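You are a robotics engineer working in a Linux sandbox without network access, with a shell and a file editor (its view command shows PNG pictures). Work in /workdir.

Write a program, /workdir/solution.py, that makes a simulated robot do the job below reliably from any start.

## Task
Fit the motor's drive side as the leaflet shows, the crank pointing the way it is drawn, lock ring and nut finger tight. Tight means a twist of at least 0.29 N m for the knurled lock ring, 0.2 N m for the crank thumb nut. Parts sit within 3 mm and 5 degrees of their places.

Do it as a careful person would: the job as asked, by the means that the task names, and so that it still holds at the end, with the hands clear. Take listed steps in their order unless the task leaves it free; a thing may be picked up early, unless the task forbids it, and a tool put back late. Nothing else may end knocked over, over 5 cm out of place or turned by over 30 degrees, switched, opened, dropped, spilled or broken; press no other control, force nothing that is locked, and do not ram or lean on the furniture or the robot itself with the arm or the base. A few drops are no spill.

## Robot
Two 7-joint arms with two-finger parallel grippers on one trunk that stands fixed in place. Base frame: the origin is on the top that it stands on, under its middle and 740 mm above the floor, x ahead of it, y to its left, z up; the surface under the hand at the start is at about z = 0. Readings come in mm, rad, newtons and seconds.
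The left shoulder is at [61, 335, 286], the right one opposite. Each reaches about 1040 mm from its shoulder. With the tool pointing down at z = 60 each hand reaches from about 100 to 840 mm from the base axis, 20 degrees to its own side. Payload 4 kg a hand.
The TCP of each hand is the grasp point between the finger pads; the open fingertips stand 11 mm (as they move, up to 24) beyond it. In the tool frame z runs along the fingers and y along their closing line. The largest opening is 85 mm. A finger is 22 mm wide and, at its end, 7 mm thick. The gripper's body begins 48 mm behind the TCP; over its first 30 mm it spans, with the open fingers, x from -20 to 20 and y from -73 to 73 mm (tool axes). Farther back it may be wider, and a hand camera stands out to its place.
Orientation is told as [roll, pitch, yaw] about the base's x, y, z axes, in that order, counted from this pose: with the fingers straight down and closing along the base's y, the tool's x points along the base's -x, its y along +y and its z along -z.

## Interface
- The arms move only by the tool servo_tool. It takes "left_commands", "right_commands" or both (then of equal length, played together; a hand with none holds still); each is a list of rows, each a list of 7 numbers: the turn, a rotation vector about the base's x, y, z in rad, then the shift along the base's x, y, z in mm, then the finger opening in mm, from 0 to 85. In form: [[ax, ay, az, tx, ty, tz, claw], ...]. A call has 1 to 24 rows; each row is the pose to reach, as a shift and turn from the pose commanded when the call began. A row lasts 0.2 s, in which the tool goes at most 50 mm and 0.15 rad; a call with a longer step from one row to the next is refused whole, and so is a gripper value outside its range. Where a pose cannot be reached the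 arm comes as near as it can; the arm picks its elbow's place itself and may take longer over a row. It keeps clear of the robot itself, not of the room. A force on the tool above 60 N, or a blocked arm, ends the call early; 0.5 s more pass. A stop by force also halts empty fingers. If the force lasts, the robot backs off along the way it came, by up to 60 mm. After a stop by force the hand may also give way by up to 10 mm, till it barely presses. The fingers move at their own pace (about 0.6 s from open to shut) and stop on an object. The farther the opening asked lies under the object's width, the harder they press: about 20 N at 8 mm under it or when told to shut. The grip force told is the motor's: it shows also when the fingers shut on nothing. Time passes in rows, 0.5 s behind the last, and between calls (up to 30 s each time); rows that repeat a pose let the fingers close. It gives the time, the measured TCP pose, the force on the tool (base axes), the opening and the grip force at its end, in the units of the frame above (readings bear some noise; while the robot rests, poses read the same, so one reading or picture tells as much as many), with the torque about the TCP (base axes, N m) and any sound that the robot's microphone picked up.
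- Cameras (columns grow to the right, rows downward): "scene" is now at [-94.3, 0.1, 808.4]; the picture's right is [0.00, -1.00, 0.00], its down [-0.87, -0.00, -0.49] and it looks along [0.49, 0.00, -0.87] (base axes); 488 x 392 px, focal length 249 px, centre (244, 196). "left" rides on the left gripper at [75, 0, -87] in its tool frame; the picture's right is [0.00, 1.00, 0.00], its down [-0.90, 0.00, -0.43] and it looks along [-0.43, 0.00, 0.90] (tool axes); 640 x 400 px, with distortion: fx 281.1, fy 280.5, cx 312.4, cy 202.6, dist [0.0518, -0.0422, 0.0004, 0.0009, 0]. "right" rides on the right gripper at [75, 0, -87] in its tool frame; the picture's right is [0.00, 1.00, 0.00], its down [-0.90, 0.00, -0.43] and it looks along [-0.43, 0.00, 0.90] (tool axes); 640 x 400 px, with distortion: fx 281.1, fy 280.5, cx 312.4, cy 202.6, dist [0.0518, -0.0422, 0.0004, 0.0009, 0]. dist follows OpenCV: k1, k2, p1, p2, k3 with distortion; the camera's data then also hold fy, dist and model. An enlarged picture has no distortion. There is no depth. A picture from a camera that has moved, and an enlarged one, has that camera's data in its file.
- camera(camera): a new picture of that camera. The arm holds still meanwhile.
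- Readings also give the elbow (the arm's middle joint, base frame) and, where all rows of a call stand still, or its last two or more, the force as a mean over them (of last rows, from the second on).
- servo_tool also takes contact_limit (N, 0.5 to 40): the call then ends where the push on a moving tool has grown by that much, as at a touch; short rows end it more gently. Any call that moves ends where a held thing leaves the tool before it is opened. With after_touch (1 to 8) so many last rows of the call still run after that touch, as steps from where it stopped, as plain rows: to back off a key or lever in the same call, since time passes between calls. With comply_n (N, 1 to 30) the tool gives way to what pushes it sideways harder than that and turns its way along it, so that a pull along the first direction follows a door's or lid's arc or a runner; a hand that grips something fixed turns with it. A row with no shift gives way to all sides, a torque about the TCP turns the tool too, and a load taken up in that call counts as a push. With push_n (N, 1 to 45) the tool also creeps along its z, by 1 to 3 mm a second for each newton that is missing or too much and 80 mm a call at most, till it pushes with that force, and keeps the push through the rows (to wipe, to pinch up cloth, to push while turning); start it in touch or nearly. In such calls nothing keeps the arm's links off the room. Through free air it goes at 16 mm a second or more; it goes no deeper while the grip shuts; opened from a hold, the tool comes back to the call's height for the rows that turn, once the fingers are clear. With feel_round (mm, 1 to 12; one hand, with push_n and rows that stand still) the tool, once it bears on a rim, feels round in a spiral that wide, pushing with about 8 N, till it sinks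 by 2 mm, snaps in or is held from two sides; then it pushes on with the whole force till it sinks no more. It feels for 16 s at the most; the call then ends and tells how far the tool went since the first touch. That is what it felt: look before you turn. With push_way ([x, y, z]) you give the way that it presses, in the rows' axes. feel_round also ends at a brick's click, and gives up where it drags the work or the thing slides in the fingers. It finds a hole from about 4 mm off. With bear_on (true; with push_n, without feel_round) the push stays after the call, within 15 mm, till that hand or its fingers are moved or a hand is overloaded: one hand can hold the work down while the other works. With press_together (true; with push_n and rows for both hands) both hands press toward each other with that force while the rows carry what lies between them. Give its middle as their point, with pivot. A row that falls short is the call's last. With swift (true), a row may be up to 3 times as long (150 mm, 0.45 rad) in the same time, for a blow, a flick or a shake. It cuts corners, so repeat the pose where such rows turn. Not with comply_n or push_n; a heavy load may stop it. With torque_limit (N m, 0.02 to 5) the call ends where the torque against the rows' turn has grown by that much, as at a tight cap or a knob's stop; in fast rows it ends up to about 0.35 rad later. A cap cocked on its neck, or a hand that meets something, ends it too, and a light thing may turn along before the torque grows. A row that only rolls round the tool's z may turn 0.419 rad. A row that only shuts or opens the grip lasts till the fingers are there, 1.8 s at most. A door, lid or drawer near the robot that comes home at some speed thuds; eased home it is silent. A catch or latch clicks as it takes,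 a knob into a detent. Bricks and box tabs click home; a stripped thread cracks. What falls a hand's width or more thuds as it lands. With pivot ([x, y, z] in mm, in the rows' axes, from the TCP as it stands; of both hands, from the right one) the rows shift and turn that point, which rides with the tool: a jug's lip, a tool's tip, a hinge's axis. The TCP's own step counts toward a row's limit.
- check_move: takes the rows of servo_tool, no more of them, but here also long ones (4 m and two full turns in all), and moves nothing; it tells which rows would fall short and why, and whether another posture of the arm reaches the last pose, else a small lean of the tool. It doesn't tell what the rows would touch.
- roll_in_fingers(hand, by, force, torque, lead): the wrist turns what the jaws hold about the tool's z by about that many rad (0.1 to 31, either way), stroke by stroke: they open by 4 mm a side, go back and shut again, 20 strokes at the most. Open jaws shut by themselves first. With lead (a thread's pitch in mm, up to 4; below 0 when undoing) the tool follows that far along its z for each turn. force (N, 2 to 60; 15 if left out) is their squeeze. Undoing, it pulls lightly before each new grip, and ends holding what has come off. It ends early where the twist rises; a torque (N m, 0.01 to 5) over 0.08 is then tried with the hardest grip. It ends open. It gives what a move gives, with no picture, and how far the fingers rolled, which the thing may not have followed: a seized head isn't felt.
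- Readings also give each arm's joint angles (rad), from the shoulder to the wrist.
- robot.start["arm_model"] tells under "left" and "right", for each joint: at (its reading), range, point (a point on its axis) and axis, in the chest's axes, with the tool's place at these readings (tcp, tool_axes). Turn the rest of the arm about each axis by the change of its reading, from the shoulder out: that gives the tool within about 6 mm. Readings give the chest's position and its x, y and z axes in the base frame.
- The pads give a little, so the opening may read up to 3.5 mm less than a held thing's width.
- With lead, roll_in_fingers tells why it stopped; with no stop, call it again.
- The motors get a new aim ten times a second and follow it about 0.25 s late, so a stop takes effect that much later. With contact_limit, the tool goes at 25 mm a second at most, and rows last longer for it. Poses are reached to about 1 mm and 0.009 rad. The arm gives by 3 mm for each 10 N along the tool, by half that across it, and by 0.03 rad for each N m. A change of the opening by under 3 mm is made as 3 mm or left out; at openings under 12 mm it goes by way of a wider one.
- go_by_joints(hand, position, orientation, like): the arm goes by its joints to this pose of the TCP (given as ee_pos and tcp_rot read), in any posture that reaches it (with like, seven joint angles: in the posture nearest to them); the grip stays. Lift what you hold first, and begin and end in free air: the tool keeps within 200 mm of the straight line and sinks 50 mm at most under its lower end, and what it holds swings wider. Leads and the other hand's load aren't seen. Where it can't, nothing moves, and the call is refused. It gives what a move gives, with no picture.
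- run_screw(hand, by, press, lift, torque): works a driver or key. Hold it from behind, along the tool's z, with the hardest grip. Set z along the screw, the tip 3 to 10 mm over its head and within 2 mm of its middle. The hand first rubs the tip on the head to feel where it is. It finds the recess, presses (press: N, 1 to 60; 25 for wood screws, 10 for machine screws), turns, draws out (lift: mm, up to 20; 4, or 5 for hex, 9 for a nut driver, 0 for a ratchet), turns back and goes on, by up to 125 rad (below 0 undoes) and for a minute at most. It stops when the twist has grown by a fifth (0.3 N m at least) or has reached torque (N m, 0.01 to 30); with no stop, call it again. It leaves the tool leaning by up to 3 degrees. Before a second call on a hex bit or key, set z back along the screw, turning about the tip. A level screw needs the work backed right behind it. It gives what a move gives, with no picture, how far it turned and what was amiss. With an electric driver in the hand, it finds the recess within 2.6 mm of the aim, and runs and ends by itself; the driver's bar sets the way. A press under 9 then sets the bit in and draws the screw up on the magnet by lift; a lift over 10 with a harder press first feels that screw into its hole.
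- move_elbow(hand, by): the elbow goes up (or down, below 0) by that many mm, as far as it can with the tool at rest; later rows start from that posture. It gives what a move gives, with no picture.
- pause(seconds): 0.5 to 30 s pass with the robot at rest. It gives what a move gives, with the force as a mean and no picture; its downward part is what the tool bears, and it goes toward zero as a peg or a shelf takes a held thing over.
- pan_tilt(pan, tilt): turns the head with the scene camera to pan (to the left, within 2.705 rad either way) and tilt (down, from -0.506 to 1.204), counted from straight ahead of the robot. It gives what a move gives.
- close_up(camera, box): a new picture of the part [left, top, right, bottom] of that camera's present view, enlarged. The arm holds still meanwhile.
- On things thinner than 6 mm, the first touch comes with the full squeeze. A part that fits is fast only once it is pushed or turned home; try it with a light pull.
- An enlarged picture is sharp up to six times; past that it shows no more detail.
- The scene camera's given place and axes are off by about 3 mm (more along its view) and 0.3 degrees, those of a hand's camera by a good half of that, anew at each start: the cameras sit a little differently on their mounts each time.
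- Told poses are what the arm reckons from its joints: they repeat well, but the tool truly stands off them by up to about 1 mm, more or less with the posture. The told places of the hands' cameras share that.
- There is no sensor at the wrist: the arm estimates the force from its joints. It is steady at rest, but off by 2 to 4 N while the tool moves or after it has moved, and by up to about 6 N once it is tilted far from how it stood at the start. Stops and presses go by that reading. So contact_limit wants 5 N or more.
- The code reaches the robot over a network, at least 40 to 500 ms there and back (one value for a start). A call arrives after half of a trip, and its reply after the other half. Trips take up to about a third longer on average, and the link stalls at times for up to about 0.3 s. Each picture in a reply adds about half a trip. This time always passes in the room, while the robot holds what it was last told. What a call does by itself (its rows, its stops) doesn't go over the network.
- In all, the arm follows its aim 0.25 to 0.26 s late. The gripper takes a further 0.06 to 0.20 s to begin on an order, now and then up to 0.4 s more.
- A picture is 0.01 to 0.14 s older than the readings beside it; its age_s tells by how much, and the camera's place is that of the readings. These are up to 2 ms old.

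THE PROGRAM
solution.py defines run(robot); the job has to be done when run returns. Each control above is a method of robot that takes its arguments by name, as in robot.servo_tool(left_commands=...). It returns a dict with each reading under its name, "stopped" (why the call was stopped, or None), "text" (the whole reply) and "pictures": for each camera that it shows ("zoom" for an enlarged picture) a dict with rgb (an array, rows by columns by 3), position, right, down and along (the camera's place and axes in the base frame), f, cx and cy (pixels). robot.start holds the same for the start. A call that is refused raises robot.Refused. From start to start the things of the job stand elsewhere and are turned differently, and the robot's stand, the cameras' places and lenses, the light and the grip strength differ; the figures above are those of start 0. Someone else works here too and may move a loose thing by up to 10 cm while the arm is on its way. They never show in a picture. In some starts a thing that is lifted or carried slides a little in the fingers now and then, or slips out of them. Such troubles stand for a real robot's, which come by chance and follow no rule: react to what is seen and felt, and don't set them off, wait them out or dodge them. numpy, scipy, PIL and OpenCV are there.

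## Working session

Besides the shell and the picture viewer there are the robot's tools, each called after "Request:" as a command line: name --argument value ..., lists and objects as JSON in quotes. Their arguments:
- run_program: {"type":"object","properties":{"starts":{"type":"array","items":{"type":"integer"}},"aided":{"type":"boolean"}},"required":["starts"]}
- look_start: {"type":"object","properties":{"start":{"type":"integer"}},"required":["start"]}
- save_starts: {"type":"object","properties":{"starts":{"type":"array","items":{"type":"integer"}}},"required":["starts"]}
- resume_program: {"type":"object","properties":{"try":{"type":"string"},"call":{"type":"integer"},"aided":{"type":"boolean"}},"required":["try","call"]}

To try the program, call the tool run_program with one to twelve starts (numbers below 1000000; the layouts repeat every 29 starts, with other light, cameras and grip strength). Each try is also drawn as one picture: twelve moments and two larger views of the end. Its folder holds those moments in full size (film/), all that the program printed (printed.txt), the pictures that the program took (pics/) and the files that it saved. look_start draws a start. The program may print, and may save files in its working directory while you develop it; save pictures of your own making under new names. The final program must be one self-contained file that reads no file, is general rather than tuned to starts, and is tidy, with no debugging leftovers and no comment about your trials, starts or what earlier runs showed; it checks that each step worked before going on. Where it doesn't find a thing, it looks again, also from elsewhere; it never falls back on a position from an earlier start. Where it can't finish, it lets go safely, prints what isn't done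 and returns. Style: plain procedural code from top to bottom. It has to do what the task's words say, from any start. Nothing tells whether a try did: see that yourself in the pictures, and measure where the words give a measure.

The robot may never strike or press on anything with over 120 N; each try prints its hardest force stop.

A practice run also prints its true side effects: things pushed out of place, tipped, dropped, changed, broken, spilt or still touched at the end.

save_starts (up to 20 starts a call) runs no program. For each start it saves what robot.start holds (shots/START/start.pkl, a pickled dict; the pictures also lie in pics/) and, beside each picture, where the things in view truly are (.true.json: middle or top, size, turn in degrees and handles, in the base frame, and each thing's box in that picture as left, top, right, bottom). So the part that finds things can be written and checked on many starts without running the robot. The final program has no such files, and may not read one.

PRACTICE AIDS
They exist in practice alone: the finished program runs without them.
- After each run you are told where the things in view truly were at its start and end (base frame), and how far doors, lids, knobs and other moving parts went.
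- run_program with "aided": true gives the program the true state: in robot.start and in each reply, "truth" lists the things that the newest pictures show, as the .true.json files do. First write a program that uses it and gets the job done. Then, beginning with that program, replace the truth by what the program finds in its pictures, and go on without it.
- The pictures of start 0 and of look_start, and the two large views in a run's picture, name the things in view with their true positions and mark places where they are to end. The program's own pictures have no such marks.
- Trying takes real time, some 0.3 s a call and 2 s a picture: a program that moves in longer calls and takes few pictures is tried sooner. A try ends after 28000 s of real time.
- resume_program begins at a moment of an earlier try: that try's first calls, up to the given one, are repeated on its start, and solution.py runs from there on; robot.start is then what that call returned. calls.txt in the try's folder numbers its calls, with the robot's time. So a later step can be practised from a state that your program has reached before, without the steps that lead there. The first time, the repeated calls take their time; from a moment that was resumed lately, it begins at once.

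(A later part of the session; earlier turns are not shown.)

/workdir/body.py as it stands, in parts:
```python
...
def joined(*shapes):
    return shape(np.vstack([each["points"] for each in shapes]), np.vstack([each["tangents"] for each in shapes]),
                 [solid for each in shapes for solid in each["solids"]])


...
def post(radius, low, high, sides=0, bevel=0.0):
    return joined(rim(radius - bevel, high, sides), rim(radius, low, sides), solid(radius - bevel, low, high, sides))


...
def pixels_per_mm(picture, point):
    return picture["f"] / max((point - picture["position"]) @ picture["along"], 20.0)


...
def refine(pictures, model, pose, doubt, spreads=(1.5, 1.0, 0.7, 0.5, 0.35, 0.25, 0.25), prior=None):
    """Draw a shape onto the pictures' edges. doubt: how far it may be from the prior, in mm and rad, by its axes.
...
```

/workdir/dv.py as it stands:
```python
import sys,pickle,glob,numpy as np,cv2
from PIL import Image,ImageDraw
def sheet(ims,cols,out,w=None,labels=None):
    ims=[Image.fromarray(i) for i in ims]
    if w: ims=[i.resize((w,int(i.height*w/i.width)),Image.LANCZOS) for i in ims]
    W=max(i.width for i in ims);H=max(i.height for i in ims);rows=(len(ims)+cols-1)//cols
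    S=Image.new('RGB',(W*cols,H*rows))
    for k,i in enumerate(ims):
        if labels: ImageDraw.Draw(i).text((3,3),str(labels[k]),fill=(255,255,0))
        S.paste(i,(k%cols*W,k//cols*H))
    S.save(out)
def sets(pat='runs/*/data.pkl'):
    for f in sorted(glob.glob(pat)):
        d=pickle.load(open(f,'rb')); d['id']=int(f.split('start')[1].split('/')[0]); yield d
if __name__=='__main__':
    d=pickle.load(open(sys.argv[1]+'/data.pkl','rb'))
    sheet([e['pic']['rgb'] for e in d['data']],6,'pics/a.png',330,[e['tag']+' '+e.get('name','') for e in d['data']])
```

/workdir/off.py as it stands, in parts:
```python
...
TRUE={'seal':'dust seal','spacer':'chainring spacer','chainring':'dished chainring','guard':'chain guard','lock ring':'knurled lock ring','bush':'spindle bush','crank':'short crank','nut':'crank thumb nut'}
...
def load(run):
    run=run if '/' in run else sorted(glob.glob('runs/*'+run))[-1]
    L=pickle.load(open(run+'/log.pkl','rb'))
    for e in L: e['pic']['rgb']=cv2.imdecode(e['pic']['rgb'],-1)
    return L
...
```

```bash
cd /workdir && cat src/s5_find.py src/debug.py; cat t6.py; cat mk.sh; cat rs.py
```

```text
# ---------------------------------------------------------------- finding things

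def tints(picture):
    """Red and blue against green, as logarithms, with the camera's cast taken out."""
    if "tints" not in picture:
        logs = np.log(cv2.GaussianBlur(picture["rgb"].astype(np.float32), (0, 0), 0.8) + 4)
        ratios = logs[..., [0, 2]] - logs[..., 1:2]
        picture["tints"] = ratios - np.median(ratios, (0, 1))
    return picture["tints"]


def has_tint(name, ratios):
    return np.linalg.norm(ratios - PARTS[name]["tint"], axis=-1) < 0.22 + 0.25 * np.linalg.norm(PARTS[name]["tint"])


def right_colour(picture, name, pose):
    """Whether a part has its colour at this pose: on its top face, or on its wall, since the top may shine."""
    part = PARTS[name]
    for ring in [rim(part["face"], part["height"] - 0.3)] + [rim(part["radius"], part["height"] / 2)] * any(part["tint"]):
        points = apply(pose, seen_edges(picture, ring, pose)[0])
        if len(points) > 8 and has_tint(name, sample(tints(picture), project(picture, points)[None])[0]).mean() > 0.35:
            return True
    return False


def from_above(picture, height):
    """The picture redrawn as if its camera looked straight down."""
    size = np.array(picture["rgb"].shape[1::-1])
    middle, eye = on_level(picture, size / 2, height), picture["position"]
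    corners = np.array([on_level(picture, size * corner, height) for corner in ((0, 0), (0, 1), (1, 0), (1, 1))])
    scale = pixels_per_mm(picture, middle)
    low, high = np.maximum(corners.min(0), middle - 400 / scale), np.minimum(corners.max(0), middle + 400 / scale)
    x, y = np.meshgrid(np.arange(high[0], low[0], -1 / scale), np.arange(high[1], low[1], -1 / scale), indexing="ij")
    pixels = project(picture, np.dstack([x, y, np.full_like(x, height)])).astype(np.float32)
    return {"rgb": cv2.remap(picture["rgb"], pixels, None, cv2.INTER_LINEAR, borderMode=cv2.BORDER_REFLECT),
            "within": ((pixels > 2) & (pixels < size - 3)).all(2), "source": picture, "low": low, "high": high,
            "position": eye, "right": np.array([0, -1.0, 0]), "down": np.array([-1.0, 0, 0]), "along": np.array([0, 0, -1.0]),
            "f": scale * (eye[2] - height), "cx": (high[1] - eye[1]) * scale + 0.5, "cy": (high[0] - eye[0]) * scale + 0.5}


def uncovered(view, blocks):
    """The pixels of a view that show none of these obstacles."""
    free = view["within"].astype(np.uint8)
    for x, y, yaw, half_x, half_y, radius, top in blocks:
        corners = apply(shift(x, y) @ turn(z=yaw), [(a * half_x, b * half_y, 0) for a in (-1, 1) for b in (-1, 1)])
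        outline = np.vstack([drum(corner, radius + 2, 0, top if top < 0.6 * view["position"][2] else 0) for corner in corners])
        cv2.fillConvexPoly(free, cv2.convexHull(project(view, outline).astype(np.int32)), 0)
    return free


def middle_of(name):
    return np.array([PARTS[name].get("length", 0) / 2, 0, PARTS[name]["height"] / 2])


def postures(name):
    """The turns in which a part may lie."""
    if name in SPOKED or name == "crank":
        return [turn(z=yaw) for yaw in np.radians(np.arange(0, 60 if name in SPOKED else 360, 3))]
    return [np.eye(4)] + [turn(tilt * np.cos(way), tilt * np.sin(way)) for way in np.arange(8) * np.pi / 4
                          for tilt in PARTS[name]["tilt"] * np.array([0.5, 1.0])]


def sweep(view, model, poses, heed, blur):
    """Slide poses, given about the origin, over all of a view from above."""
    counts = np.ceil((view["high"] - view["low"])[:2] / (0.3 * view["position"][2])).astype(int)
    cell = (view["high"] - view["low"])[:2] / counts
    found = []
    for index in np.ndindex(*counts):
        x, y = view["low"][:2] + cell * (np.array(index) + 0.5)
        (left, top), (right, bottom) = np.maximum(project(view, [[x + cell[0] / 2, y + cell[1] / 2, poses[0][2, 3]],
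                                                                 [x - cell[0] / 2, y - cell[1] / 2, poses[0][2, 3]]]), 0).astype(int)
        if heed[top:bottom, left:right].any():
            found += slide(view, model, [shift(x, y) @ pose for pose in poses], cell.max() / 2, blur, heed[..., None])[:4]
    return sorted(found, key=lambda pair: -pair[0])


def is_new(name, pose):
    """Whether a find is neither another known thing nor at a place that close looks have shown to be empty."""
    others = [now["spindle"]] + [place for other, place in now["places"].items() if other != name]
    return (min(np.linalg.norm((pose - other)[:2, 3]) for other in others) > 15
            and sum(other == name and gap(pose, place) < 15 for other, place in now["empty places"]) < 2)


def search(name, views, height, blocks):
    """The likeliest pose of a part at about this height and beside these obstacles, and how well it fits the views."""
    poses = [shift(z=height + PARTS[name]["height"] / 2) @ posture @ shift(*-middle_of(name)) for posture in postures(name)]
    best = None, 0.0
    for view in views:
        coloured = cv2.morphologyEx(has_tint(name, tints(view)).astype(np.uint8), cv2.MORPH_OPEN, np.ones((2, 2)))
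        heed = cv2.dilate(coloured & uncovered(view, blocks), np.ones((7, 7)))
        for _, pose in sweep(view, SHAPES[name], poses, heed, 1.3 if PARTS[name]["tilt"] else 1.8)[:6]:
            pose, share = refine([view["source"]], SHAPES[name], pose, [6, 6, 4, 0.1, 0.1, 0.1], (2.5, 2, 1.5, 1, 0.7, 0.5))
            if share > best[1] and is_new(name, pose) and right_colour(view["source"], name, pose):
                best = pose, share
    return best


def find_motor():
    """Find the spindle with the head's camera; its x is the way that the crank is to point."""
    poses = [turn(z=yaw) for yaw in np.radians(np.arange(0, 360, 6))]
    for pan in (None, 0.0, 0.5, -0.5):
        if pan is not None:
            now["lenses"]["scene"] = call("pan_tilt", pan=pan, tilt=1.0)["pictures"]["scene"]
        view = from_above(look("scene", drum((380, 500 * (pan or 0)), 340, PLATE_TOP, PLATE_TOP)), PLATE_TOP)
        for _, pose in sweep(view, SHAPES["motor"], poses, view["within"], 3.0)[:3]:
            pose = shift(*pose[:2, 3]) @ turn(z=yaw_of(pose))
            picture = look("scene", drum(pose[:2, 3], 130, PLATE_TOP, STUD_TOP))
            pose, share = match(picture, SHAPES["motor"], [pose @ turn(z=yaw) for yaw in np.radians(np.arange(-8, 9, 2))],
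                                25, [5, 5, 1, 0.002, 0.002, 0.05])
            note("motor", pose, share)
            if share > 0.35:
                now["spindle"] = shift(*pose[:2, 3]) @ turn(z=yaw_of(pose))
                return
    raise Trouble("the motor is not to be seen")


def calibrate(hand):
    """Look at the spindle from two opposite sides: the mean is its place, half the difference the camera's error."""
    now["camera error"][hand] = np.zeros(3)
    bearing = to_polar(hand, shift(*now["spindle"][:2, 3]) @ DOWN)[1]
    seen = []
    for side in np.array([1, -1]) * (np.sign(present_polar(hand)[3]) or 1):
        first_way([(0, hand, shift(*now["spindle"][:2, 3], OVER_SPINDLE) @ turn(z=bearing - side * np.pi / 2) @ DOWN)])
        picture = look(hand, drum(now["spindle"][:2, 3], 55, PLATE_TOP, STUD_TOP))
        pose = now["spindle"]
        for reach in (16, 4):
            pose, share = match(picture, SHAPES["motor"], [pose @ shift(z=z) for z in (0, -3, 3)], reach, [5, 5, 5, 0.002, 0.002, 0.03])
        note("calibrate " + hand, pose, share)
        if share < 0.3:
            raise Trouble("the %s hand does not see the spindle" % hand)
        seen.append(pose)
    place = (seen[0][:2, 3] + seen[1][:2, 3]) / 2
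    now["camera error"][hand] = tool(hand)[:3, :3].T @ [*(place - seen[1][:2, 3]), -(seen[0][2, 3] + seen[1][2, 3]) / 2]
    now["camera error"]["scene"][:2] += place - now["spindle"][:2, 3]
    now["spindle"] = now["spindle by"][hand] = shift(*place) @ turn(z=yaw_of(seen[0]) + wrap(yaw_of(seen[1]) - yaw_of(seen[0])) / 2)
    note("spindle " + hand, now["spindle"], error=now["camera error"][hand])


def look_down(hand, height):
    """Two pictures of what lies under a hand at this height."""
    depth = tool(hand)[2, 3] - height
    return [look(hand, apply(tool(hand), drum((10, side * 0.4 * depth), 0.55 * depth, depth, depth))) for side in (-1, 1)]


def outlooks():
    """Sets of pictures, and whether they are of the motor's top: from the head, then from the hands at more and more places."""
    spindle_x, spindle_y = now["spindle"][:2, 3]
    for hand in HANDS:
        park(hand)
    yield [look("scene", drum((275, spindle_y + 25 + side * 240), 260, 0, 20)) for side in (-1, 1)], False
    for hand in HANDS:
        yield look_down(hand, 0), False
    for x, aside, yaw in ((spindle_x, 0, 1), (300, 200, -1), (280, 380, 1), (450, 200, 1), (230, 30, 1), (450, 380, -1)):
        for hand in HANDS:
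            pose = shift(x, spindle_y + SIDE[hand] * aside, 330) @ turn(z=yaw * SIDE[hand] * np.pi / 2) @ DOWN
            try:
                first_way([(strain(hand, pose), hand, pose)])
            except Trouble:
                continue
            yield look_down(hand, 0 if aside else PLATE_TOP), not aside


def survey(wanted):
    """Find where the loose parts lie now. Look on until the wanted ones are found, later also on top of other things."""
    missing = [name for name in FINDING_ORDER if name not in now["fitted"]]
    known, now["places"] = now["places"], {}
    for count, (pictures, on_motor) in enumerate(outlooks()):
        height = PLATE_TOP + 20 * ("chainring" in now["fitted"]) if on_motor else BOARD_TOP / 2
        views = [from_above(picture, height + BOARD_TOP / 2) for picture in pictures]
        for name in [name for name in missing if name in wanted or count < 3]:
            blocks = blocks_but(name) if count < 3 else [] if on_motor else motor_blocks() + room_blocks()
            pose, share = search(name, views, height, blocks)
            note("survey " + name, pose, share, name=name, count=count)
            if share > (0.45 if count > 2 else 0.33 if name == "spacer" else 0.38):
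                middle = apply(pose, middle_of(name))
                if not on_motor:
                    middle[2] = ground(apply(pose, outline_of(name))).max() + middle_of(name)[2]
                now["places"][name] = shift(*middle) @ turn(z=0 if PARTS[name]["tilt"] else yaw_of(pose)) @ shift(*-middle_of(name))
                missing.remove(name)
        if not set(missing) & set(wanted):
            break
    now["places"].update({name: known[name] for name in missing if name in known})


def lettered(picture, pose):
    """Whether the crank shows the lettering that is on its upper face."""
    along, across = np.meshgrid(np.arange(56, 104, 0.25), np.arange(-3, 3.1, 0.5))
    strip = sample(picture["rgb"], project(picture, apply(pose, np.dstack([along, across, np.full_like(along, 16)]))))
    shade = np.log(strip.mean((0, 2)) + 10)[None]
    return np.median(np.abs(cv2.GaussianBlur(shade, (0, 0), 2) - cv2.GaussianBlur(shade, (0, 0), 8))[0, 40:-40]) > 0.012


def sight(hand, name, pose, margin):
    """A close look at a part that should lie near this pose; gives its true pose."""
    picture = look(hand, apply(pose, outline_of(name, margin)))
    model, middle = SHAPES[name], shift(*apply(pose, middle_of(name)))
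    if PARTS[name]["tilt"]:
        poses = [middle @ posture @ shift(*-middle_of(name)) for posture in postures(name)]
        flat = match(picture, model, [shift(z=z) @ poses[0] for z in (0, -5, 5, 11, 18)], margin, [5, 5, 5, 0.01, 0.01, 0.01])
        tilted = match(picture, model, [pose] + poses + [shift(z=12) @ each for each in poses], margin, [5, 5, 5, 0.15, 0.15, 0.15])
        pose, share = tilted if tilted[1] > 1.35 * flat[1] else flat
        pose = shift(*pose[:3, 3]) @ turn(*swing_to(pose[:3, 2]))
    else:
        turns = [turn(z=yaw) @ turn(slant, pitch) for yaw in np.radians([0, -2, 2, -4, 4])
                 for pitch in (0, -0.07, 0.07, -0.16, 0.16) for slant in (0, -0.16, 0.16)]
        about = pose @ shift(*middle_of(name))
        pose, share = match(picture, model, [about @ each @ shift(*-middle_of(name)) for each in turns], margin,
                            [5, 5, 6, 0.06, 0.06, 0.06])
    note("sight " + name, pose, share, name=name, colour=right_colour(picture, name, pose))
    if share < 0.33 or not right_colour(picture, name, pose):
        now["empty places"].append((name, now["places"].pop(name)))
        survey([name])
        raise Trouble("the %s is not where it was" % name)
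    ends = apply(pose, [[0, 0, 0], [PARTS[name].get("length", 0), 0, 0]])
    inside = distances(ends.mean(0), [board_block()])[0][0]
    level = BOARD_TOP * (inside < 0 if abs(inside) > 8 else ends[:, 2].mean() > BOARD_TOP / 2)
    if tilt_of(pose) < 0.03 and np.abs(ends[:, 2] - level).max() < (7 if name == "nut" else 4):
        flat = shift(*on_level(picture, project(picture, pose[:3, 3]), level)) @ turn(z=yaw_of(pose))
        pose = refine([picture], model, flat, [3, 3, 0.01, 1e-4, 1e-4, 1e-4 if PARTS[name]["tilt"] else 0.03])[0]
    now["places"][name] = pose
    now["upside down"] = name == "crank" and not lettered(picture, pose)
    return pose


import pickle as _pickle, time as _time, traceback as _tb
_TRUE = {'seal':'dust seal','spacer':'chainring spacer','chainring':'dished chainring','guard':'chain guard','lock ring':'knurled lock ring','bush':'spindle bush','crank':'short crank','nut':'crank thumb nut'}
_out = open('notes.txt', 'w'); _log = []; _t0 = _time.time()
def _f(v):
    if isinstance(v, np.ndarray) and v.shape == (4, 4):
        return "[%.1f %.1f %.1f] tilt(%.1f %.1f) yaw %.1f" % (*v[:3, 3], *np.degrees(swing_to(v[:3, 2] * np.sign(v[2, 2]))[:2]), np.degrees(yaw_of(v if v[2, 2] > 0 else v @ DOWN)))
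    if isinstance(v, np.ndarray) or isinstance(v, list) and v and not isinstance(v[0], str): return str(np.round(v, 2).tolist())
    return "%.2f" % v if isinstance(v, (float, np.floating)) else str(v)
def note(*values, **named):
    try: _note(*values, **named)
    except Exception as e: print('note failed', e, file=_out)
def _note(*values, **named):
    text, values = (values[0], values[1:]) if values else (None, ())
    if text is None:
        _log.append(dict(pic={k: v for k, v in named['pic'].items()}, cam=named['cam'], t=now['t'], tool=tool(named['cam']) if named['cam'] in HANDS else None,
                         truth=now.get('truth'), notes=[], fitted=list(now['fitted']), held=dict(now['held']), spindle=now.get('spindle'), opening=now.get(named['cam'] + '_opening')))
        return
    name = named.pop('name', None); extra = ''
    if _log: _log[-1]['notes'].append((text, values, named, name))
    for o in now.get('truth') or []:
        if name and o['name'] == _TRUE[name] and values[0] is not None:
            extra = ' | true %s t%s y%s err %s' % (o['centre'], o['tilt'], o['yaw'], np.round(apply(values[0], [74 if name == 'crank' else 0, 0, PARTS[name]['height'] / 2]) - o['centre'], 1))
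    print("%.0f #%d" % (now['t'], len(_log) - 1), text, *map(_f, values), *("%s=%s" % (k, _f(v)) for k, v in named.items()), extra, flush=True, file=_out)
def _yaw(hand, name):
    if not now.get('truth'): return None
    r = now['robot'].camera(camera=hand)
    return [o['yaw'] for o in r.get('truth') or [] if o['name'] == _TRUE[name]]
_run = run
def run(robot):
    try: _run(robot)
    except Exception: _tb.print_exc(file=_out); print('CRASH', _tb.format_exc()[-150:])
    print('END fitted', len(now.get('fitted', [])), 't %.0f' % now['t'], 'real %.0f' % (_time.time() - _t0), 'cpu %.0f' % _time.process_time())
    _out.close()
    for e in _log: e['pic']['rgb'] = cv2.imencode('.png', e['pic']['rgb'])[1]
    _pickle.dump(_log, open('log.pkl', 'wb'))
WHICH='044_start24'
def test(hand):
    survey(PARTS)
    for name in ('nut','crank'):
        for rnd in range(2):
            try:
                hand=take(name)
                if not fit_for_fitting(hand):
                    set_down(hand); hand=take(name)
                note('upside down',now['upside down'])
                check_hold(hand)
                hand=turn_over(hand)
                call('camera',camera='scene'); look(hand, apply(tool(hand), drum((0,0),60,0,30)))
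                set_down(hand)
            except Trouble as t:
                note('TROUBLE %s'%t)
                for h in HANDS: get_clear(h)
        try:
            hand,_=hover(name,now['places'][name]); sight(hand,name,now['places'][name],25); note('upside down',now['upside down'])
        except Trouble as t: note('TROUBLE %s'%t)
cd /workdir
cat src/s1_base.py src/s0_parts.py src/s2_pic.py src/s3_shape.py src/s3_fit.py src/s4_plan.py src/s5_find.py src/s6_job.py > body.py
if [ "$1" = final ]; then grep -v '^ *note(' body.py > solution.py; else cat body.py src/debug.py $1 > solution.py; fi
python3 -m py_compile solution.py && (python3 -m pyflakes solution.py 2>/dev/null; true)
# rs.py testfile run run ... : builds a solution for resume_program; testfile defines test(robot)
import sys,re,pickle,glob,subprocess,numpy as np
am=pickle.load(open('shots/0/start.pkl','rb'))['arm_model']
am={h:{'point':np.array(am[h]['point']).tolist()} for h in('left','right')}
S={}
for r in sys.argv[2:]:
    d=sorted(glob.glob('runs/*'+r))[-1]; v={}
    for m in re.finditer(r'spindle (left|right) \[(\S+) (\S+) \S+\] .* yaw (\S+) error=(\[.*\])',open(d+'/notes.txt').read()):
        v[m[1]]=(float(m[2]),float(m[3]),float(m[4]),eval(m[5]))
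    ts=[float(l.split()[1]) for l in open(d+'/calls.txt')]
    S[r]=(v,ts)
open('resume_tail.py','w').write(f'''
_S={S!r}
def _run(robot):
    t=robot.start['t']
    v,_=min(_S.values(),key=lambda s:min(abs(x-t) for x in s[1])+min(np.hypot(*(np.array(robot.start[h+'_ee_pos'][:2])-s[0]['left'][:2])) for h in HANDS)/5) if not globals().get('WHICH') else _S[WHICH]
    now.update(robot.start,robot=robot,arm_model={am!r},fitted=[],places={{}},lenses={{}})
    for c in('scene','left','right'): now['lenses'][c]=call('camera',camera=c)['pictures'][c]
    now.update({{"claw":{{h:(0. if now[h+'_grasp_force']>8 else min(85.,now[h+'_opening'])) for h in HANDS}},"held":dict.fromkeys(HANDS),"failed grips":[],"empty places":[],
      "start tools":{{h:tool(h) for h in HANDS}},"spindle by":{{h:shift(*v[h][:2])@turn(z=np.radians(v[h][2])) for h in HANDS}},
      "camera error":dict({{h:np.array(v[h][3]) for h in HANDS}},scene=np.zeros(3))}})
    now['spindle']=now['spindle by']['right']
    test(min(HANDS,key=lambda h:np.linalg.norm(tool(h)[:2,3]-now['spindle'][:2,3])))
'''+open(sys.argv[1]).read())
subprocess.run(['sh','mk.sh','resume_tail.py'])
```

```bash
cd /workdir && cat src/s3_shape.py src/s2_pic.py; cat sh.py; python3 sh.py 3 420 045_start24:2,3,4,6,7,8
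```

```text
# ---------------------------------------------------------------- shapes, as the edges that a camera sees

def shape(points=np.zeros((0, 3)), tangents=np.zeros((0, 3)), solids=()):
    return {"points": np.asarray(points, float), "tangents": np.asarray(tangents, float), "solids": list(solids)}


def joined(*shapes):
    return shape(np.vstack([each["points"] for each in shapes]), np.vstack([each["tangents"] for each in shapes]),
                 [solid for each in shapes for solid in each["solids"]])


def placed(frame, each):
    back = np.linalg.inv(frame)
    return shape(apply(frame, each["points"]), each["tangents"] @ frame[:3, :3].T,
                 [(solid[0] @ back, *solid[1:]) for solid in each["solids"]])


def around(count, each):
    return joined(*[placed(turn(z=2 * np.pi * k / count), each) for k in range(count)])


def stroke(start, end, count):
    start, way = np.array(start, float), np.subtract(end, start)
    return shape(start + np.outer((np.arange(count) + 0.5) / count, way), np.tile(way / np.linalg.norm(way), (count, 1)))


def bow(radius, z, first, last, count):
    angles = np.radians(first + (last - first) * (np.arange(count) + 0.5) / count)
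    cos, sin = np.cos(angles), np.sin(angles)
    return shape(np.column_stack([radius * cos, radius * sin, np.full(count, z)]), np.column_stack([-sin, cos, 0 * cos]))


def mirrored(each):
    return joined(each, placed(np.diag([1.0, -1.0, 1.0, 1.0]), each))


def rim(radius, z, sides=0):
    """A circle, or a polygon with a flat towards x at this distance from its middle."""
    if not sides:
        return bow(radius, z, 0, 360, 12 * int(np.clip(radius // 5 + 2, 1 if radius < 3.5 else 2, 8)))
    half = 0.9 * radius * np.tan(np.pi / sides)
    return around(sides, stroke((radius, -half, z), (radius, half, z), 8))


def solid(outer, low, high, sides=0, inner=0.0, inner_sides=0):
    """A prism that hides the edges behind it."""
    return shape(solids=[(np.eye(4), outer, sides, inner, inner_sides, low, high)])


def post(radius, low, high, sides=0, bevel=0.0):
    return joined(rim(radius - bevel, high, sides), rim(radius, low, sides), solid(radius - bevel, low, high, sides))


def tube(outer, inner, low, high, sides=0, bevel=0.0):
    return joined(rim(outer - bevel, high), rim(outer, low), rim(inner, high, sides), rim(inner, low, sides),
                  solid(outer - max(bevel, 0), low, high, 0, inner, sides))


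def spoked(hub_low, hub_top, inner, spoke_root, spoke_end):
    spokes = around(6, joined(mirrored(stroke(spoke_root, spoke_end, 8)), bow(inner, 1.5, 9, 51, 12)))
    return joined(tube(27.35, 18.85, hub_low, hub_top, sides=6), spokes)


def motor_shape():
    plate = joined(bow(66.0, 123.8, -103, 103, 48), placed(shift(-62.2), bow(51.6, 123.8, 103, 257, 24)),
                   mirrored(stroke((-15.3, 64.2, 123.8), (-74.2, 50.2, 123.8), 12)))
    screws = [placed(shift(x, y), rim(2.75, 128.7)) for x, y in ((50.5, 29.1), (10.1, 57.4), (-80.4, 39.6))]
    return joined(plate, mirrored(joined(*screws)), post(20.95, 127, 133.6), post(17.77, 133.6, HEX_TOP, sides=6),
                  post(16.3, HEX_TOP, THREAD_TOP), post(8.95, THREAD_TOP, SHAFT_TOP),
                  post(6.22, SHAFT_TOP, SQUARE_TOP, sides=4), post(4.0, SQUARE_TOP, STUD_TOP - 1), rim(2.95, STUD_TOP))


TOOTH = joined(mirrored(stroke((72.25, 2.55, 1.5), (73.25, 2.15, 1.5), 1)), bow(68.9, 1.5, 4.9, 5.1, 1))
SHAPES = {
    "motor": motor_shape(),
    "seal": tube(26.03, 21.33, 0.65, 8.65, bevel=0.4),
    "spacer": tube(26.03, 21.33, 0.65, 8.7, bevel=0.57),
    "chainring": joined(spoked(13.1, 22.9, 61.4, (31, 7.6, 13.2), (58.4, 5.8, 3.0)), around(36, TOOTH),
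                        solid(68, 0, 1.5, inner=61.5)),
    "guard": joined(spoked(12.3, 21.7, 65.9, (31, 8.35, 13.4), (62.9, 6.35, 4.3)), rim(82.1, 1.3),
                    solid(82, 0, 1.3, inner=66)),
    "lock ring": tube(23.2, 16.7, 0.1, 10.75),
    "bush": tube(13.97, 9.55, 0.5, 8.9, bevel=0.26),
    "crank": joined(tube(17.65, 6.6, 0.8, 17.2, sides=4), bow(16.25, 18, 0, 360, 24),
                    placed(shift(151.8), joined(rim(12.7, 16), rim(6.7, 16))),
                    mirrored(joined(stroke((20, 13.7, 14), (134, 10.4, 14), 20), stroke((20, 11.3, 16), (134, 8, 16), 8)))),
    "nut": joined(tube(13.65, 4.47, 3.9, 13.7), rim(4.47, 0)),
}


# ---------------------------------------------------------------- pictures

def project(picture, points):
    """Pixel columns and rows of points; whole numbers are the pixels' middles."""
    rays = np.asarray(points, float) - picture["position"]
    depth = np.maximum(rays @ picture["along"], 1.0)
    x, y = rays @ picture["right"] / depth, rays @ picture["down"] / depth
    if picture.get("dist") is not None:
        square = np.minimum(x * x + y * y, 2.0)
        bulge = 1 + picture["dist"][0] * square + picture["dist"][1] * square ** 2
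        x, y = x * bulge, y * bulge
    return np.stack([picture["cx"] + picture["f"] * x, picture["cy"] + picture.get("fy", picture["f"]) * y], -1) - 0.5


def lens_of(camera):
    """Where a camera is and how it sees, without taking a picture."""
    lens = dict(now["lenses"][camera])
    if camera in HANDS:
        ride = tool(camera) @ np.linalg.inv(now["start tools"][camera])
        lens["position"] = apply(ride, lens["position"])
        for axis in ("right", "down", "along"):
            lens[axis] = ride[:3, :3] @ lens[axis]
    return lens


def look(camera, points):
    """An enlarged picture that takes in these points, as far as the camera sees them."""
    lens = lens_of(camera)
    size = np.array(lens["rgb"].shape[1::-1], float)
    pixels = np.clip(project(lens, points), 0, size)
    low, high = pixels.min(0), pixels.max(0)
    half = size / 2 * np.clip(((high - low) / size).max(), 1 / 6, 1)
    middle = np.clip((low + high) / 2, half, size - half)
    box = [int(round(edge)) for edge in (*(middle - half), *(middle + half))]
    picture = dict(call("close_up", camera=camera, box=box)["pictures"]["zoom"])
    axes = tool(camera)[:3, :3] if camera in HANDS else np.eye(3)
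    picture["position"] = picture["position"] + axes @ now["camera error"][camera]
    if camera in HANDS:
        picture["fingers"] = np.zeros(picture["rgb"].shape[:2], np.uint8)
        for finger in apply(tool(camera), hand_points(now[camera + "_opening"])[:24]).reshape(2, 12, 3):
            cv2.fillConvexPoly(picture["fingers"], cv2.convexHull(project(picture, finger).astype(np.int32)), 1)
    note(pic=picture, cam=camera)
    return picture


def drum(middle, radius, low, high):
    """Points round an upright drum."""
    angles = np.arange(12) * np.pi / 6
    return np.array([[middle[0] + radius * np.cos(a), middle[1] + radius * np.sin(a), z]
                     for a in angles for z in (low, high)])

# sh.py cols width run:k,k,k run:k ...  (add 'n' to the width for no overlay)
exec(open('off.py').read())
ims=[];lab=[]
for a in sys.argv[3:]:
    r,ks=a.split(':'); L=load(r)
    for k in ks.split(','):
        e=L[int(k)]; im=e['pic']['rgb'].copy(); t=''
        for text,vals,named,name in e['notes']:
            key=name or ('motor' if text.split()[0] in('motor','calibrate','respindle') else None)
            if key and len(vals)>1 and vals[0] is not None:
                t+=' '+text+' %.2f'%vals[1]
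                if 'n' not in sys.argv[2]: overlay(e['pic'],SHAPES[key],vals[0],im=im)
        if 'fingers' in e['pic'] and 'n' not in sys.argv[2]: cv2.drawContours(im,cv2.findContours(e['pic']['fingers'],0,1)[0],-1,(255,255,0),1)
        ims.append(im); lab.append(f"{r}#{k}{t}")
sheet(ims,int(sys.argv[1]),'pics/a.png',int(sys.argv[2].strip('n')),lab)
```

```bash
cd /workdir && cat src/s3_fit.py; cat off.py
```

```text
# ---------------------------------------------------------------- fitting shapes to pictures

def reach_across(points, sides):
    radius = np.hypot(points[..., 0], points[..., 1])
    return radius * np.cos(wrap(np.arctan2(points[..., 1], points[..., 0]), 2 * np.pi / sides)) if sides else radius


def hidden(points, eye, solids):
    """Which points have a solid between them and the eye."""
    rays = eye - points
    gone = np.zeros(len(points), bool)
    for frame, outer, sides, inner, inner_sides, low, high in solids:
        start, way = apply(frame, points), rays @ frame[:3, :3].T
        rise = np.where(np.abs(way[:, 2]) < 1e-6, 1e-6, way[:, 2])
        ends = np.clip((np.array([[low + 0.1], [high - 0.1]]) - start[:, 2]) / rise, 0, 1)
        shares = ends[0] + np.linspace(0, 1, 7)[:, None] * (ends[1] - ends[0])
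        samples = start + shares[..., None] * way
        inside = reach_across(samples, sides) < outer - 0.1
        if inner:
            inside &= reach_across(samples, inner_sides) > inner + 0.1
        gone |= inside.any(0) & (ends[0] != ends[1])
    return gone


def contrast(picture):
    """The picture's colour gradients, as the parts xx, xy and yy of their products, against the grain."""
    if "contrast" not in picture:
        smooth = cv2.GaussianBlur(np.log(picture["rgb"].astype(np.float32) + 25), (0, 0), 1.0)
        dx, dy = cv2.Sobel(smooth, -1, 1, 0) / 8, cv2.Sobel(smooth, -1, 0, 1) / 8
        products = np.dstack([(dx * dx).mean(2), (dx * dy).mean(2), (dy * dy).mean(2)])
        grain = np.percentile(np.sqrt(products[..., 0] + products[..., 2]), 40)
        picture["contrast"] = products / np.float32(2.2 * grain + 0.002) ** 2
    return picture["contrast"]


def sample(image, pixels):
    pixels = pixels.astype(np.float32)
    return cv2.remap(image, pixels[..., 0], pixels[..., 1], cv2.INTER_LINEAR)


def seen_edges(picture, model, pose):
    """The points of a shape that the camera can see, and their tangents, in the shape's own frame."""
    each = placed(pose, model)
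    pixels = project(picture, each["points"])
    keep = ((pixels > 3) & (pixels < np.array(picture["rgb"].shape[1::-1]) - 4)).all(1)
    keep &= ~hidden(each["points"], picture["position"], each["solids"] + picture.get("screens", []))
    if "fingers" in picture:
        keep &= sample(picture["fingers"], pixels[None])[0] == 0
    return model["points"][keep], model["tangents"][keep]


def drawn(picture, edges, pose):
    """Places in space, pixels and the pixels' normals of edge points."""
    points = apply(pose, edges[0])
    pixels = project(picture, points)
    along = project(picture, points + 0.1 * edges[1] @ pose[:3, :3].T) - pixels
    return points, pixels, along[:, ::-1] * [1, -1] / np.maximum(np.linalg.norm(along, axis=1, keepdims=True), 1e-9)


def pixels_per_mm(picture, point):
    return picture["f"] / max((point - picture["position"]) @ picture["along"], 20.0)


def nearest_edges(picture, pixels, normals, spread):
    """For each point the likeliest sharp edge along its normal: how many pixels off, and how sure."""
    reach = int(2.5 * spread) + 5
    offsets = np.arange(-reach, reach + 1.0)
    products = sample(contrast(picture), pixels[:, None] + offsets[:, None] * normals[:, None])
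    cos2, sin2 = normals[:, :1] ** 2 - normals[:, 1:] ** 2, 2 * normals[:, :1] * normals[:, 1:]
    aligned = (products[..., 0] - products[..., 2]) * cos2 + 2 * products[..., 1] * sin2
    strength = np.sqrt(np.maximum(2.5 * aligned - 1.5 * (products[..., 0] + products[..., 2]), 0))
    before, middle, after = strength[:, 2:-4], strength[:, 3:-3], strength[:, 4:-2]
    sharp = np.maximum(middle - 0.8 * np.minimum(strength[:, :-6], strength[:, 6:]), 0)
    sure = np.where((middle >= before) & (middle > after), sharp ** 2 / (sharp ** 2 + 1) * (0.8 + 0.2 * sharp / (sharp + 6)), 0)
    off = offsets[3:-3] + np.clip((after - before) / np.maximum(2 * (2 * middle - before - after), 1e-6), -0.5, 0.5)
    sure = sure * np.exp(-0.5 * (off / spread) ** 2)
    best = sure.argmax(1)[:, None]
    return np.take_along_axis(off, best, 1)[:, 0], np.take_along_axis(sure, best, 1)[:, 0]


def refine(pictures, model, pose, doubt, spreads=(1.5, 1.0, 0.7, 0.5, 0.35, 0.25, 0.25), prior=None):
    """Draw a shape onto the pictures' edges. doubt: how far it may be from the prior, in mm and rad, by its axes.

    Gives the pose and the share of the shape's edges that lie on edges of the pictures.
    """
    prior = pose if prior is None else prior
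    axes = np.kron(np.eye(2), prior[:3, :3])
    stiffness = axes @ np.diag(1 / np.square(doubt)) @ axes.T
    for count, spread in enumerate(spreads):
        if count % 3 == 0:
            edges = [seen_edges(picture, model, pose) for picture in pictures]
        weights = stiffness.copy()
        pull = stiffness @ np.concatenate([prior[:3, 3] - pose[:3, 3], turn_between(pose, prior)])
        shares = []
        for picture, seen in zip(pictures, edges):
            if len(seen[0]) < 12:
                continue
            points, pixels, normals = drawn(picture, seen, pose)
            scale = pixels_per_mm(picture, points.mean(0))
            off, sure = nearest_edges(picture, pixels, normals, np.hypot(spread * scale, 0.7))
            slope = np.column_stack([((project(picture, points + step) - pixels) * normals).sum(1) for step in np.eye(3)])
            slope = np.hstack([slope, np.cross(points - pose[:3, 3], slope)])
            trust = sure * 40 / len(sure) / np.hypot(0.5 * spread * scale, 0.4) ** 2
            weights += slope.T @ (slope * trust[:, None])
            pull += slope.T @ (off * trust)
            shares.append(sure.mean() * min(1.0, len(sure) / (0.3 * len(model["points"]))))
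        if not shares:
            return pose, 0.0
        step = np.linalg.solve(weights, pull)
        pose = shift(*pose[:3, 3] + step[:3]) @ turn(*step[3:]) @ shift(*-pose[:3, 3]) @ pose
    return pose, float(np.mean(shares))


def edge_field(picture):
    """Thin, sharp edges as complex numbers: their sureness, turned by twice their normal's angle."""
    if "field" not in picture:
        xx, xy, yy = np.moveaxis(contrast(picture), 2, 0)
        doubled = xx - yy + 2j * xy
        strength = np.sqrt(np.abs(doubled))
        normal = np.dstack([np.cos(np.angle(doubled) / 2), np.sin(np.angle(doubled) / 2)])
        grid = np.dstack(np.meshgrid(np.arange(xx.shape[1]), np.arange(xx.shape[0])))
        beside = {step: sample(strength, grid + step * normal) for step in (-3, -1, 1, 3)}
        sharp = np.maximum(strength - 0.8 * np.minimum(beside[-3], beside[3]), 0)
        sure = np.where((strength >= beside[-1]) & (strength > beside[1]), sharp ** 2 / (sharp ** 2 + 1), 0)
        sure *= (0.7 + 0.3 * sharp / (sharp + 6)) / np.abs(normal).max(2)
        picture["field"] = (np.dstack([doubled.real, doubled.imag]) * (sure / (strength ** 2 + 1e-6))[..., None]).astype(np.float32)
    return picture["field"]


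def slide(picture, model, poses, reach, blur=0.8, heed=1.0):
    """Slide each pose across the picture by up to reach mm; gives (score, pose) where it matches best."""
    scale = pixels_per_mm(picture, apply(poses[0], model["points"].mean(0)))
    shrink = min(1.0, 1.1 / (blur * scale))
    field = cv2.GaussianBlur(edge_field(picture) * np.float32(heed), (0, 0), blur * scale) * np.float32(2.5 * blur * scale)
    field = cv2.resize(field, None, fx=shrink, fy=shrink, interpolation=cv2.INTER_LINEAR)
    steps = int(reach * scale * shrink) + 1
    field = np.pad(field, ((steps + 1, steps + 1), (steps + 1, steps + 1), (0, 0)))
    found = []
    for pose in poses:
        edges = seen_edges(picture, model, pose)
        if len(edges[0]) < 12:
            continue
        points, pixels, normals = drawn(picture, edges, pose)
        column, row = np.round((pixels + 0.5) * shrink + 0.5).astype(int).T
        stencil = np.zeros((np.ptp(row) + 1, np.ptp(column) + 1, 2), np.float32)
        np.add.at(stencil, (row - row.min(), column - column.min()),
                  np.column_stack([normals[:, 0] ** 2 - normals[:, 1] ** 2, 2 * normals[:, 0] * normals[:, 1]]))
        window = field[row.min():row.max() + 2 * steps + 1, column.min():column.max() + 2 * steps + 1]
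        _, score, _, place = cv2.minMaxLoc(cv2.matchTemplate(window, stencil, cv2.TM_CCORR))
        middle = points.mean(0)
        goal = on_level(picture, project(picture, middle) + (np.array(place) - steps) / shrink, middle[2])
        found.append((score / max(len(row), 0.3 * len(model["points"])), shift(*goal - middle) @ pose))
    return sorted(found, key=lambda pair: -pair[0])


def on_level(picture, pixel, height):
    """The point at this height that an enlarged picture shows at this pixel."""
    ray = (picture["along"] + (pixel[0] + 0.5 - picture["cx"]) / picture["f"] * picture["right"]
           + (pixel[1] + 0.5 - picture["cy"]) / picture.get("fy", picture["f"]) * picture["down"])
    return picture["position"] + ray * (height - picture["position"][2]) / min(ray[2], -1e-3)


def match(picture, model, poses, reach, doubt, best=6):
    """The pose near one of these that fits the picture best, and its share of matched edges."""
    fits = [refine([picture], model, pose, doubt) for _, pose in slide(picture, model, poses, reach)[:best]]
    return max(fits, key=lambda fit: fit[1], default=(poses[0], 0.0))

import sys,time,pickle,json,os,glob
def note(*a,**k): pass
exec(open('body.py').read())
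from dv import sets,sheet
TRUE={'seal':'dust seal','spacer':'chainring spacer','chainring':'dished chainring','guard':'chain guard','lock ring':'knurled lock ring','bush':'spindle bush','crank':'short crank','nut':'crank thumb nut'}
def true_pose(o,name): return shift(*o['centre'])@turn(z=np.radians(o['yaw']))@shift(-74 if name=='crank' else 0,0,-PARTS[name]['height']/2)
def true_spindle(d): c=d['truth']['cradled motor']['centre']; return shift(c[0],c[1]-30,0)@turn(z=-np.pi/2)
def overlay(pic,model,pose,col=(0,255,0),im=None):
    im=pic['rgb'].copy() if im is None else im
    e=seen_edges(pic,model,pose)
    if len(e[0]):
        _,px,n=drawn(pic,e,pose); off,sure=nearest_edges(pic,px,n,np.hypot(.25*pixels_per_mm(pic,pose[:3,3]),.7))
        for p,s in zip(px,sure): cv2.circle(im,tuple(int(round(v*16)) for v in p),20,col if s>.4 else (255,0,255),-1,cv2.LINE_AA,4)
    return im
def load(run):
    run=run if '/' in run else sorted(glob.glob('runs/*'+run))[-1]
    L=pickle.load(open(run+'/log.pkl','rb'))
    for e in L: e['pic']['rgb']=cv2.imdecode(e['pic']['rgb'],-1)
    return L
def fp(v): return "[%.1f %.1f %.1f] tilt(%.1f %.1f) yaw %.1f" % (*v[:3, 3], *np.degrees(swing_to(v[:3, 2] * np.sign(v[2, 2]))[:2]), np.degrees(yaw_of(v if v[2, 2] > 0 else v @ DOWN)))
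```

View /workdir/pics/a.png

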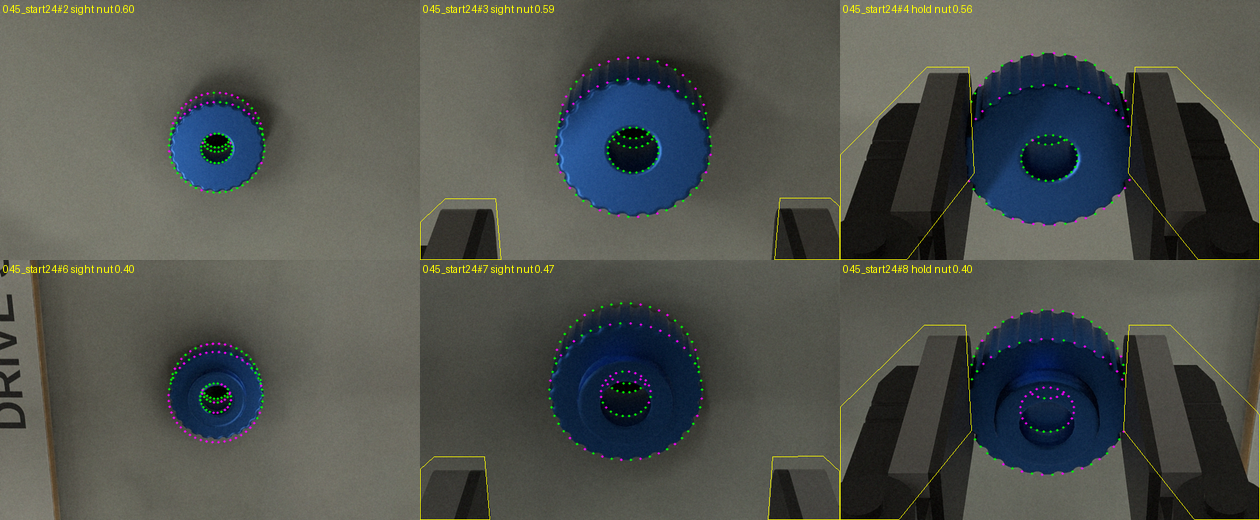

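```bash
cd /workdir && sh mk.sh && cat > n1.py <<'E'
exec(open('off.py').read())
L=load('045_start24')
for k in (6,7,8):
    e=L[k]
    for text,vals,named,name in e['notes']:
        if name=='nut':
            for r in (7,7.5,8,8.5,9,9.5):
                B=joined(post(r,13.7,17.6))
                p,s=refine([e['pic']],B,vals[0],[0.7,0.7,1.5,0.02,0.02,0.01]); print(k,r,round(s,2),np.round((np.linalg.inv(vals[0])@p)[:3,3],1))
E
python3 n1.py
```

```text
6 7 0.41 [-0.4 -1.2  3.9]
6 7.5 0.47 [ 0.  -0.5  0.9]
6 8 0.52 [-0.   0.2 -0.5]
6 8.5 0.58 [-0.5  0.  -3.8]
6 9 0.34 [-0.8  0.7 -1.1]
6 9.5 0.35 [0.4 0.4 3.3]
7 7 0.25 [-0.3  0.6 -0.1]
7 7.5 0.31 [-0.1  0.4  2.2]
7 8 0.41 [0.1 0.1 0.9]
7 8.5 0.43 [-0.2 -0.5 -1.4]
7 9 0.33 [ 0.4 -0.5 -1.1]
7 9.5 0.35 [ 0.8 -0.5  1.9]
8 7 0.36 [-0.   0.2 -2.2]
8 7.5 0.41 [-0.5  0.8  1.1]
8 8 0.53 [0.3 1.1 1.4]
8 8.5 0.52 [-0.  -0.   1.2]
8 9 0.51 [-0.1 -1.5  0.2]
8 9.5 0.4 [-0.2 -2.5 -1.8]
```

```bash
cd /workdir && cat > n1.py <<'E'
exec(open('off.py').read())
B=post(8.2,13.7,17.6)
def boss(pic,pose):
    return refine([pic],B,pose,[0.5,0.5,1.0,0.01,0.01,0.01],(0.7,0.5,0.35,0.25))[1]
res=[]
for d in sorted(glob.glob('runs/04[0-5]_start*'))+sorted(glob.glob('runs/03[5-9]_start*')):
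    if not os.path.exists(d+'/log.pkl'): continue
    try: L=pickle.load(open(d+'/log.pkl','rb'))
    except Exception: continue
    for k,e in enumerate(L):
        for text,vals,named,name in e['notes']:
            if text in('sight nut','hold nut') and vals[1]>0.33:
                pic=dict(e['pic']); pic['rgb']=cv2.imdecode(pic['rgb'],-1)
                t=[o['tilt'] for o in e['truth'] or [] if o['name']==TRUE['nut']]
                res.append((round(boss(pic,vals[0]),2),text,d[5:],k,t,round(pixels_per_mm(pic,vals[0][:3,3]),1)))
for kind in('sight nut','hold nut'):
    r=sorted(x for x in res if x[1]==kind); print(kind,len(r),np.percentile([x[0] for x in r],[50,90]))
    for x in r[-9:]: print(x)
E
python3 n1.py
```

```text
sight nut 72 [0.07  0.209]
(0.2, 'sight nut', '043_start19', 61, [0], np.float64(6.0))
(0.21, 'sight nut', '043_start18', 85, [0], np.float64(9.1))
(0.21, 'sight nut', '044_start26', 52, [14], np.float64(8.0))
(0.23, 'sight nut', '044_start3', 87, [0], np.float64(5.9))
(0.27, 'sight nut', '044_start25', 55, [0], np.float64(8.7))
(0.27, 'sight nut', '044_start3', 88, [0], np.float64(9.4))
(0.28, 'sight nut', '043_start19', 62, [0], np.float64(9.4))
(0.44, 'sight nut', '045_start24', 7, [180], np.float64(7.9))
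(0.45, 'sight nut', '045_start24', 6, [180], np.float64(5.0))
hold nut 73 [0.17 0.21]
(0.21, 'hold nut', '044_start24', 60, [1], np.float64(8.5))
(0.21, 'hold nut', '044_start9', 61, [0], np.float64(8.3))
(0.22, 'hold nut', '043_start18', 91, [0], np.float64(8.7))
(0.22, 'hold nut', '043_start19', 63, [2], np.float64(10.9))
(0.23, 'hold nut', '043_start2', 72, [2], np.float64(8.6))
(0.23, 'hold nut', '044_start23', 68, [0], np.float64(8.7))
(0.24, 'hold nut', '044_start9', 60, [2], np.float64(8.4))
(0.25, 'hold nut', '043_start18', 89, [2], np.float64(8.9))
(0.54, 'hold nut', '045_start24', 8, [180], np.float64(8.3))
```

```bash
cd /workdir && python3 sh.py 3 420n 043_start19:62 044_start3:88 044_start25:55
```

```text
(no output)
```

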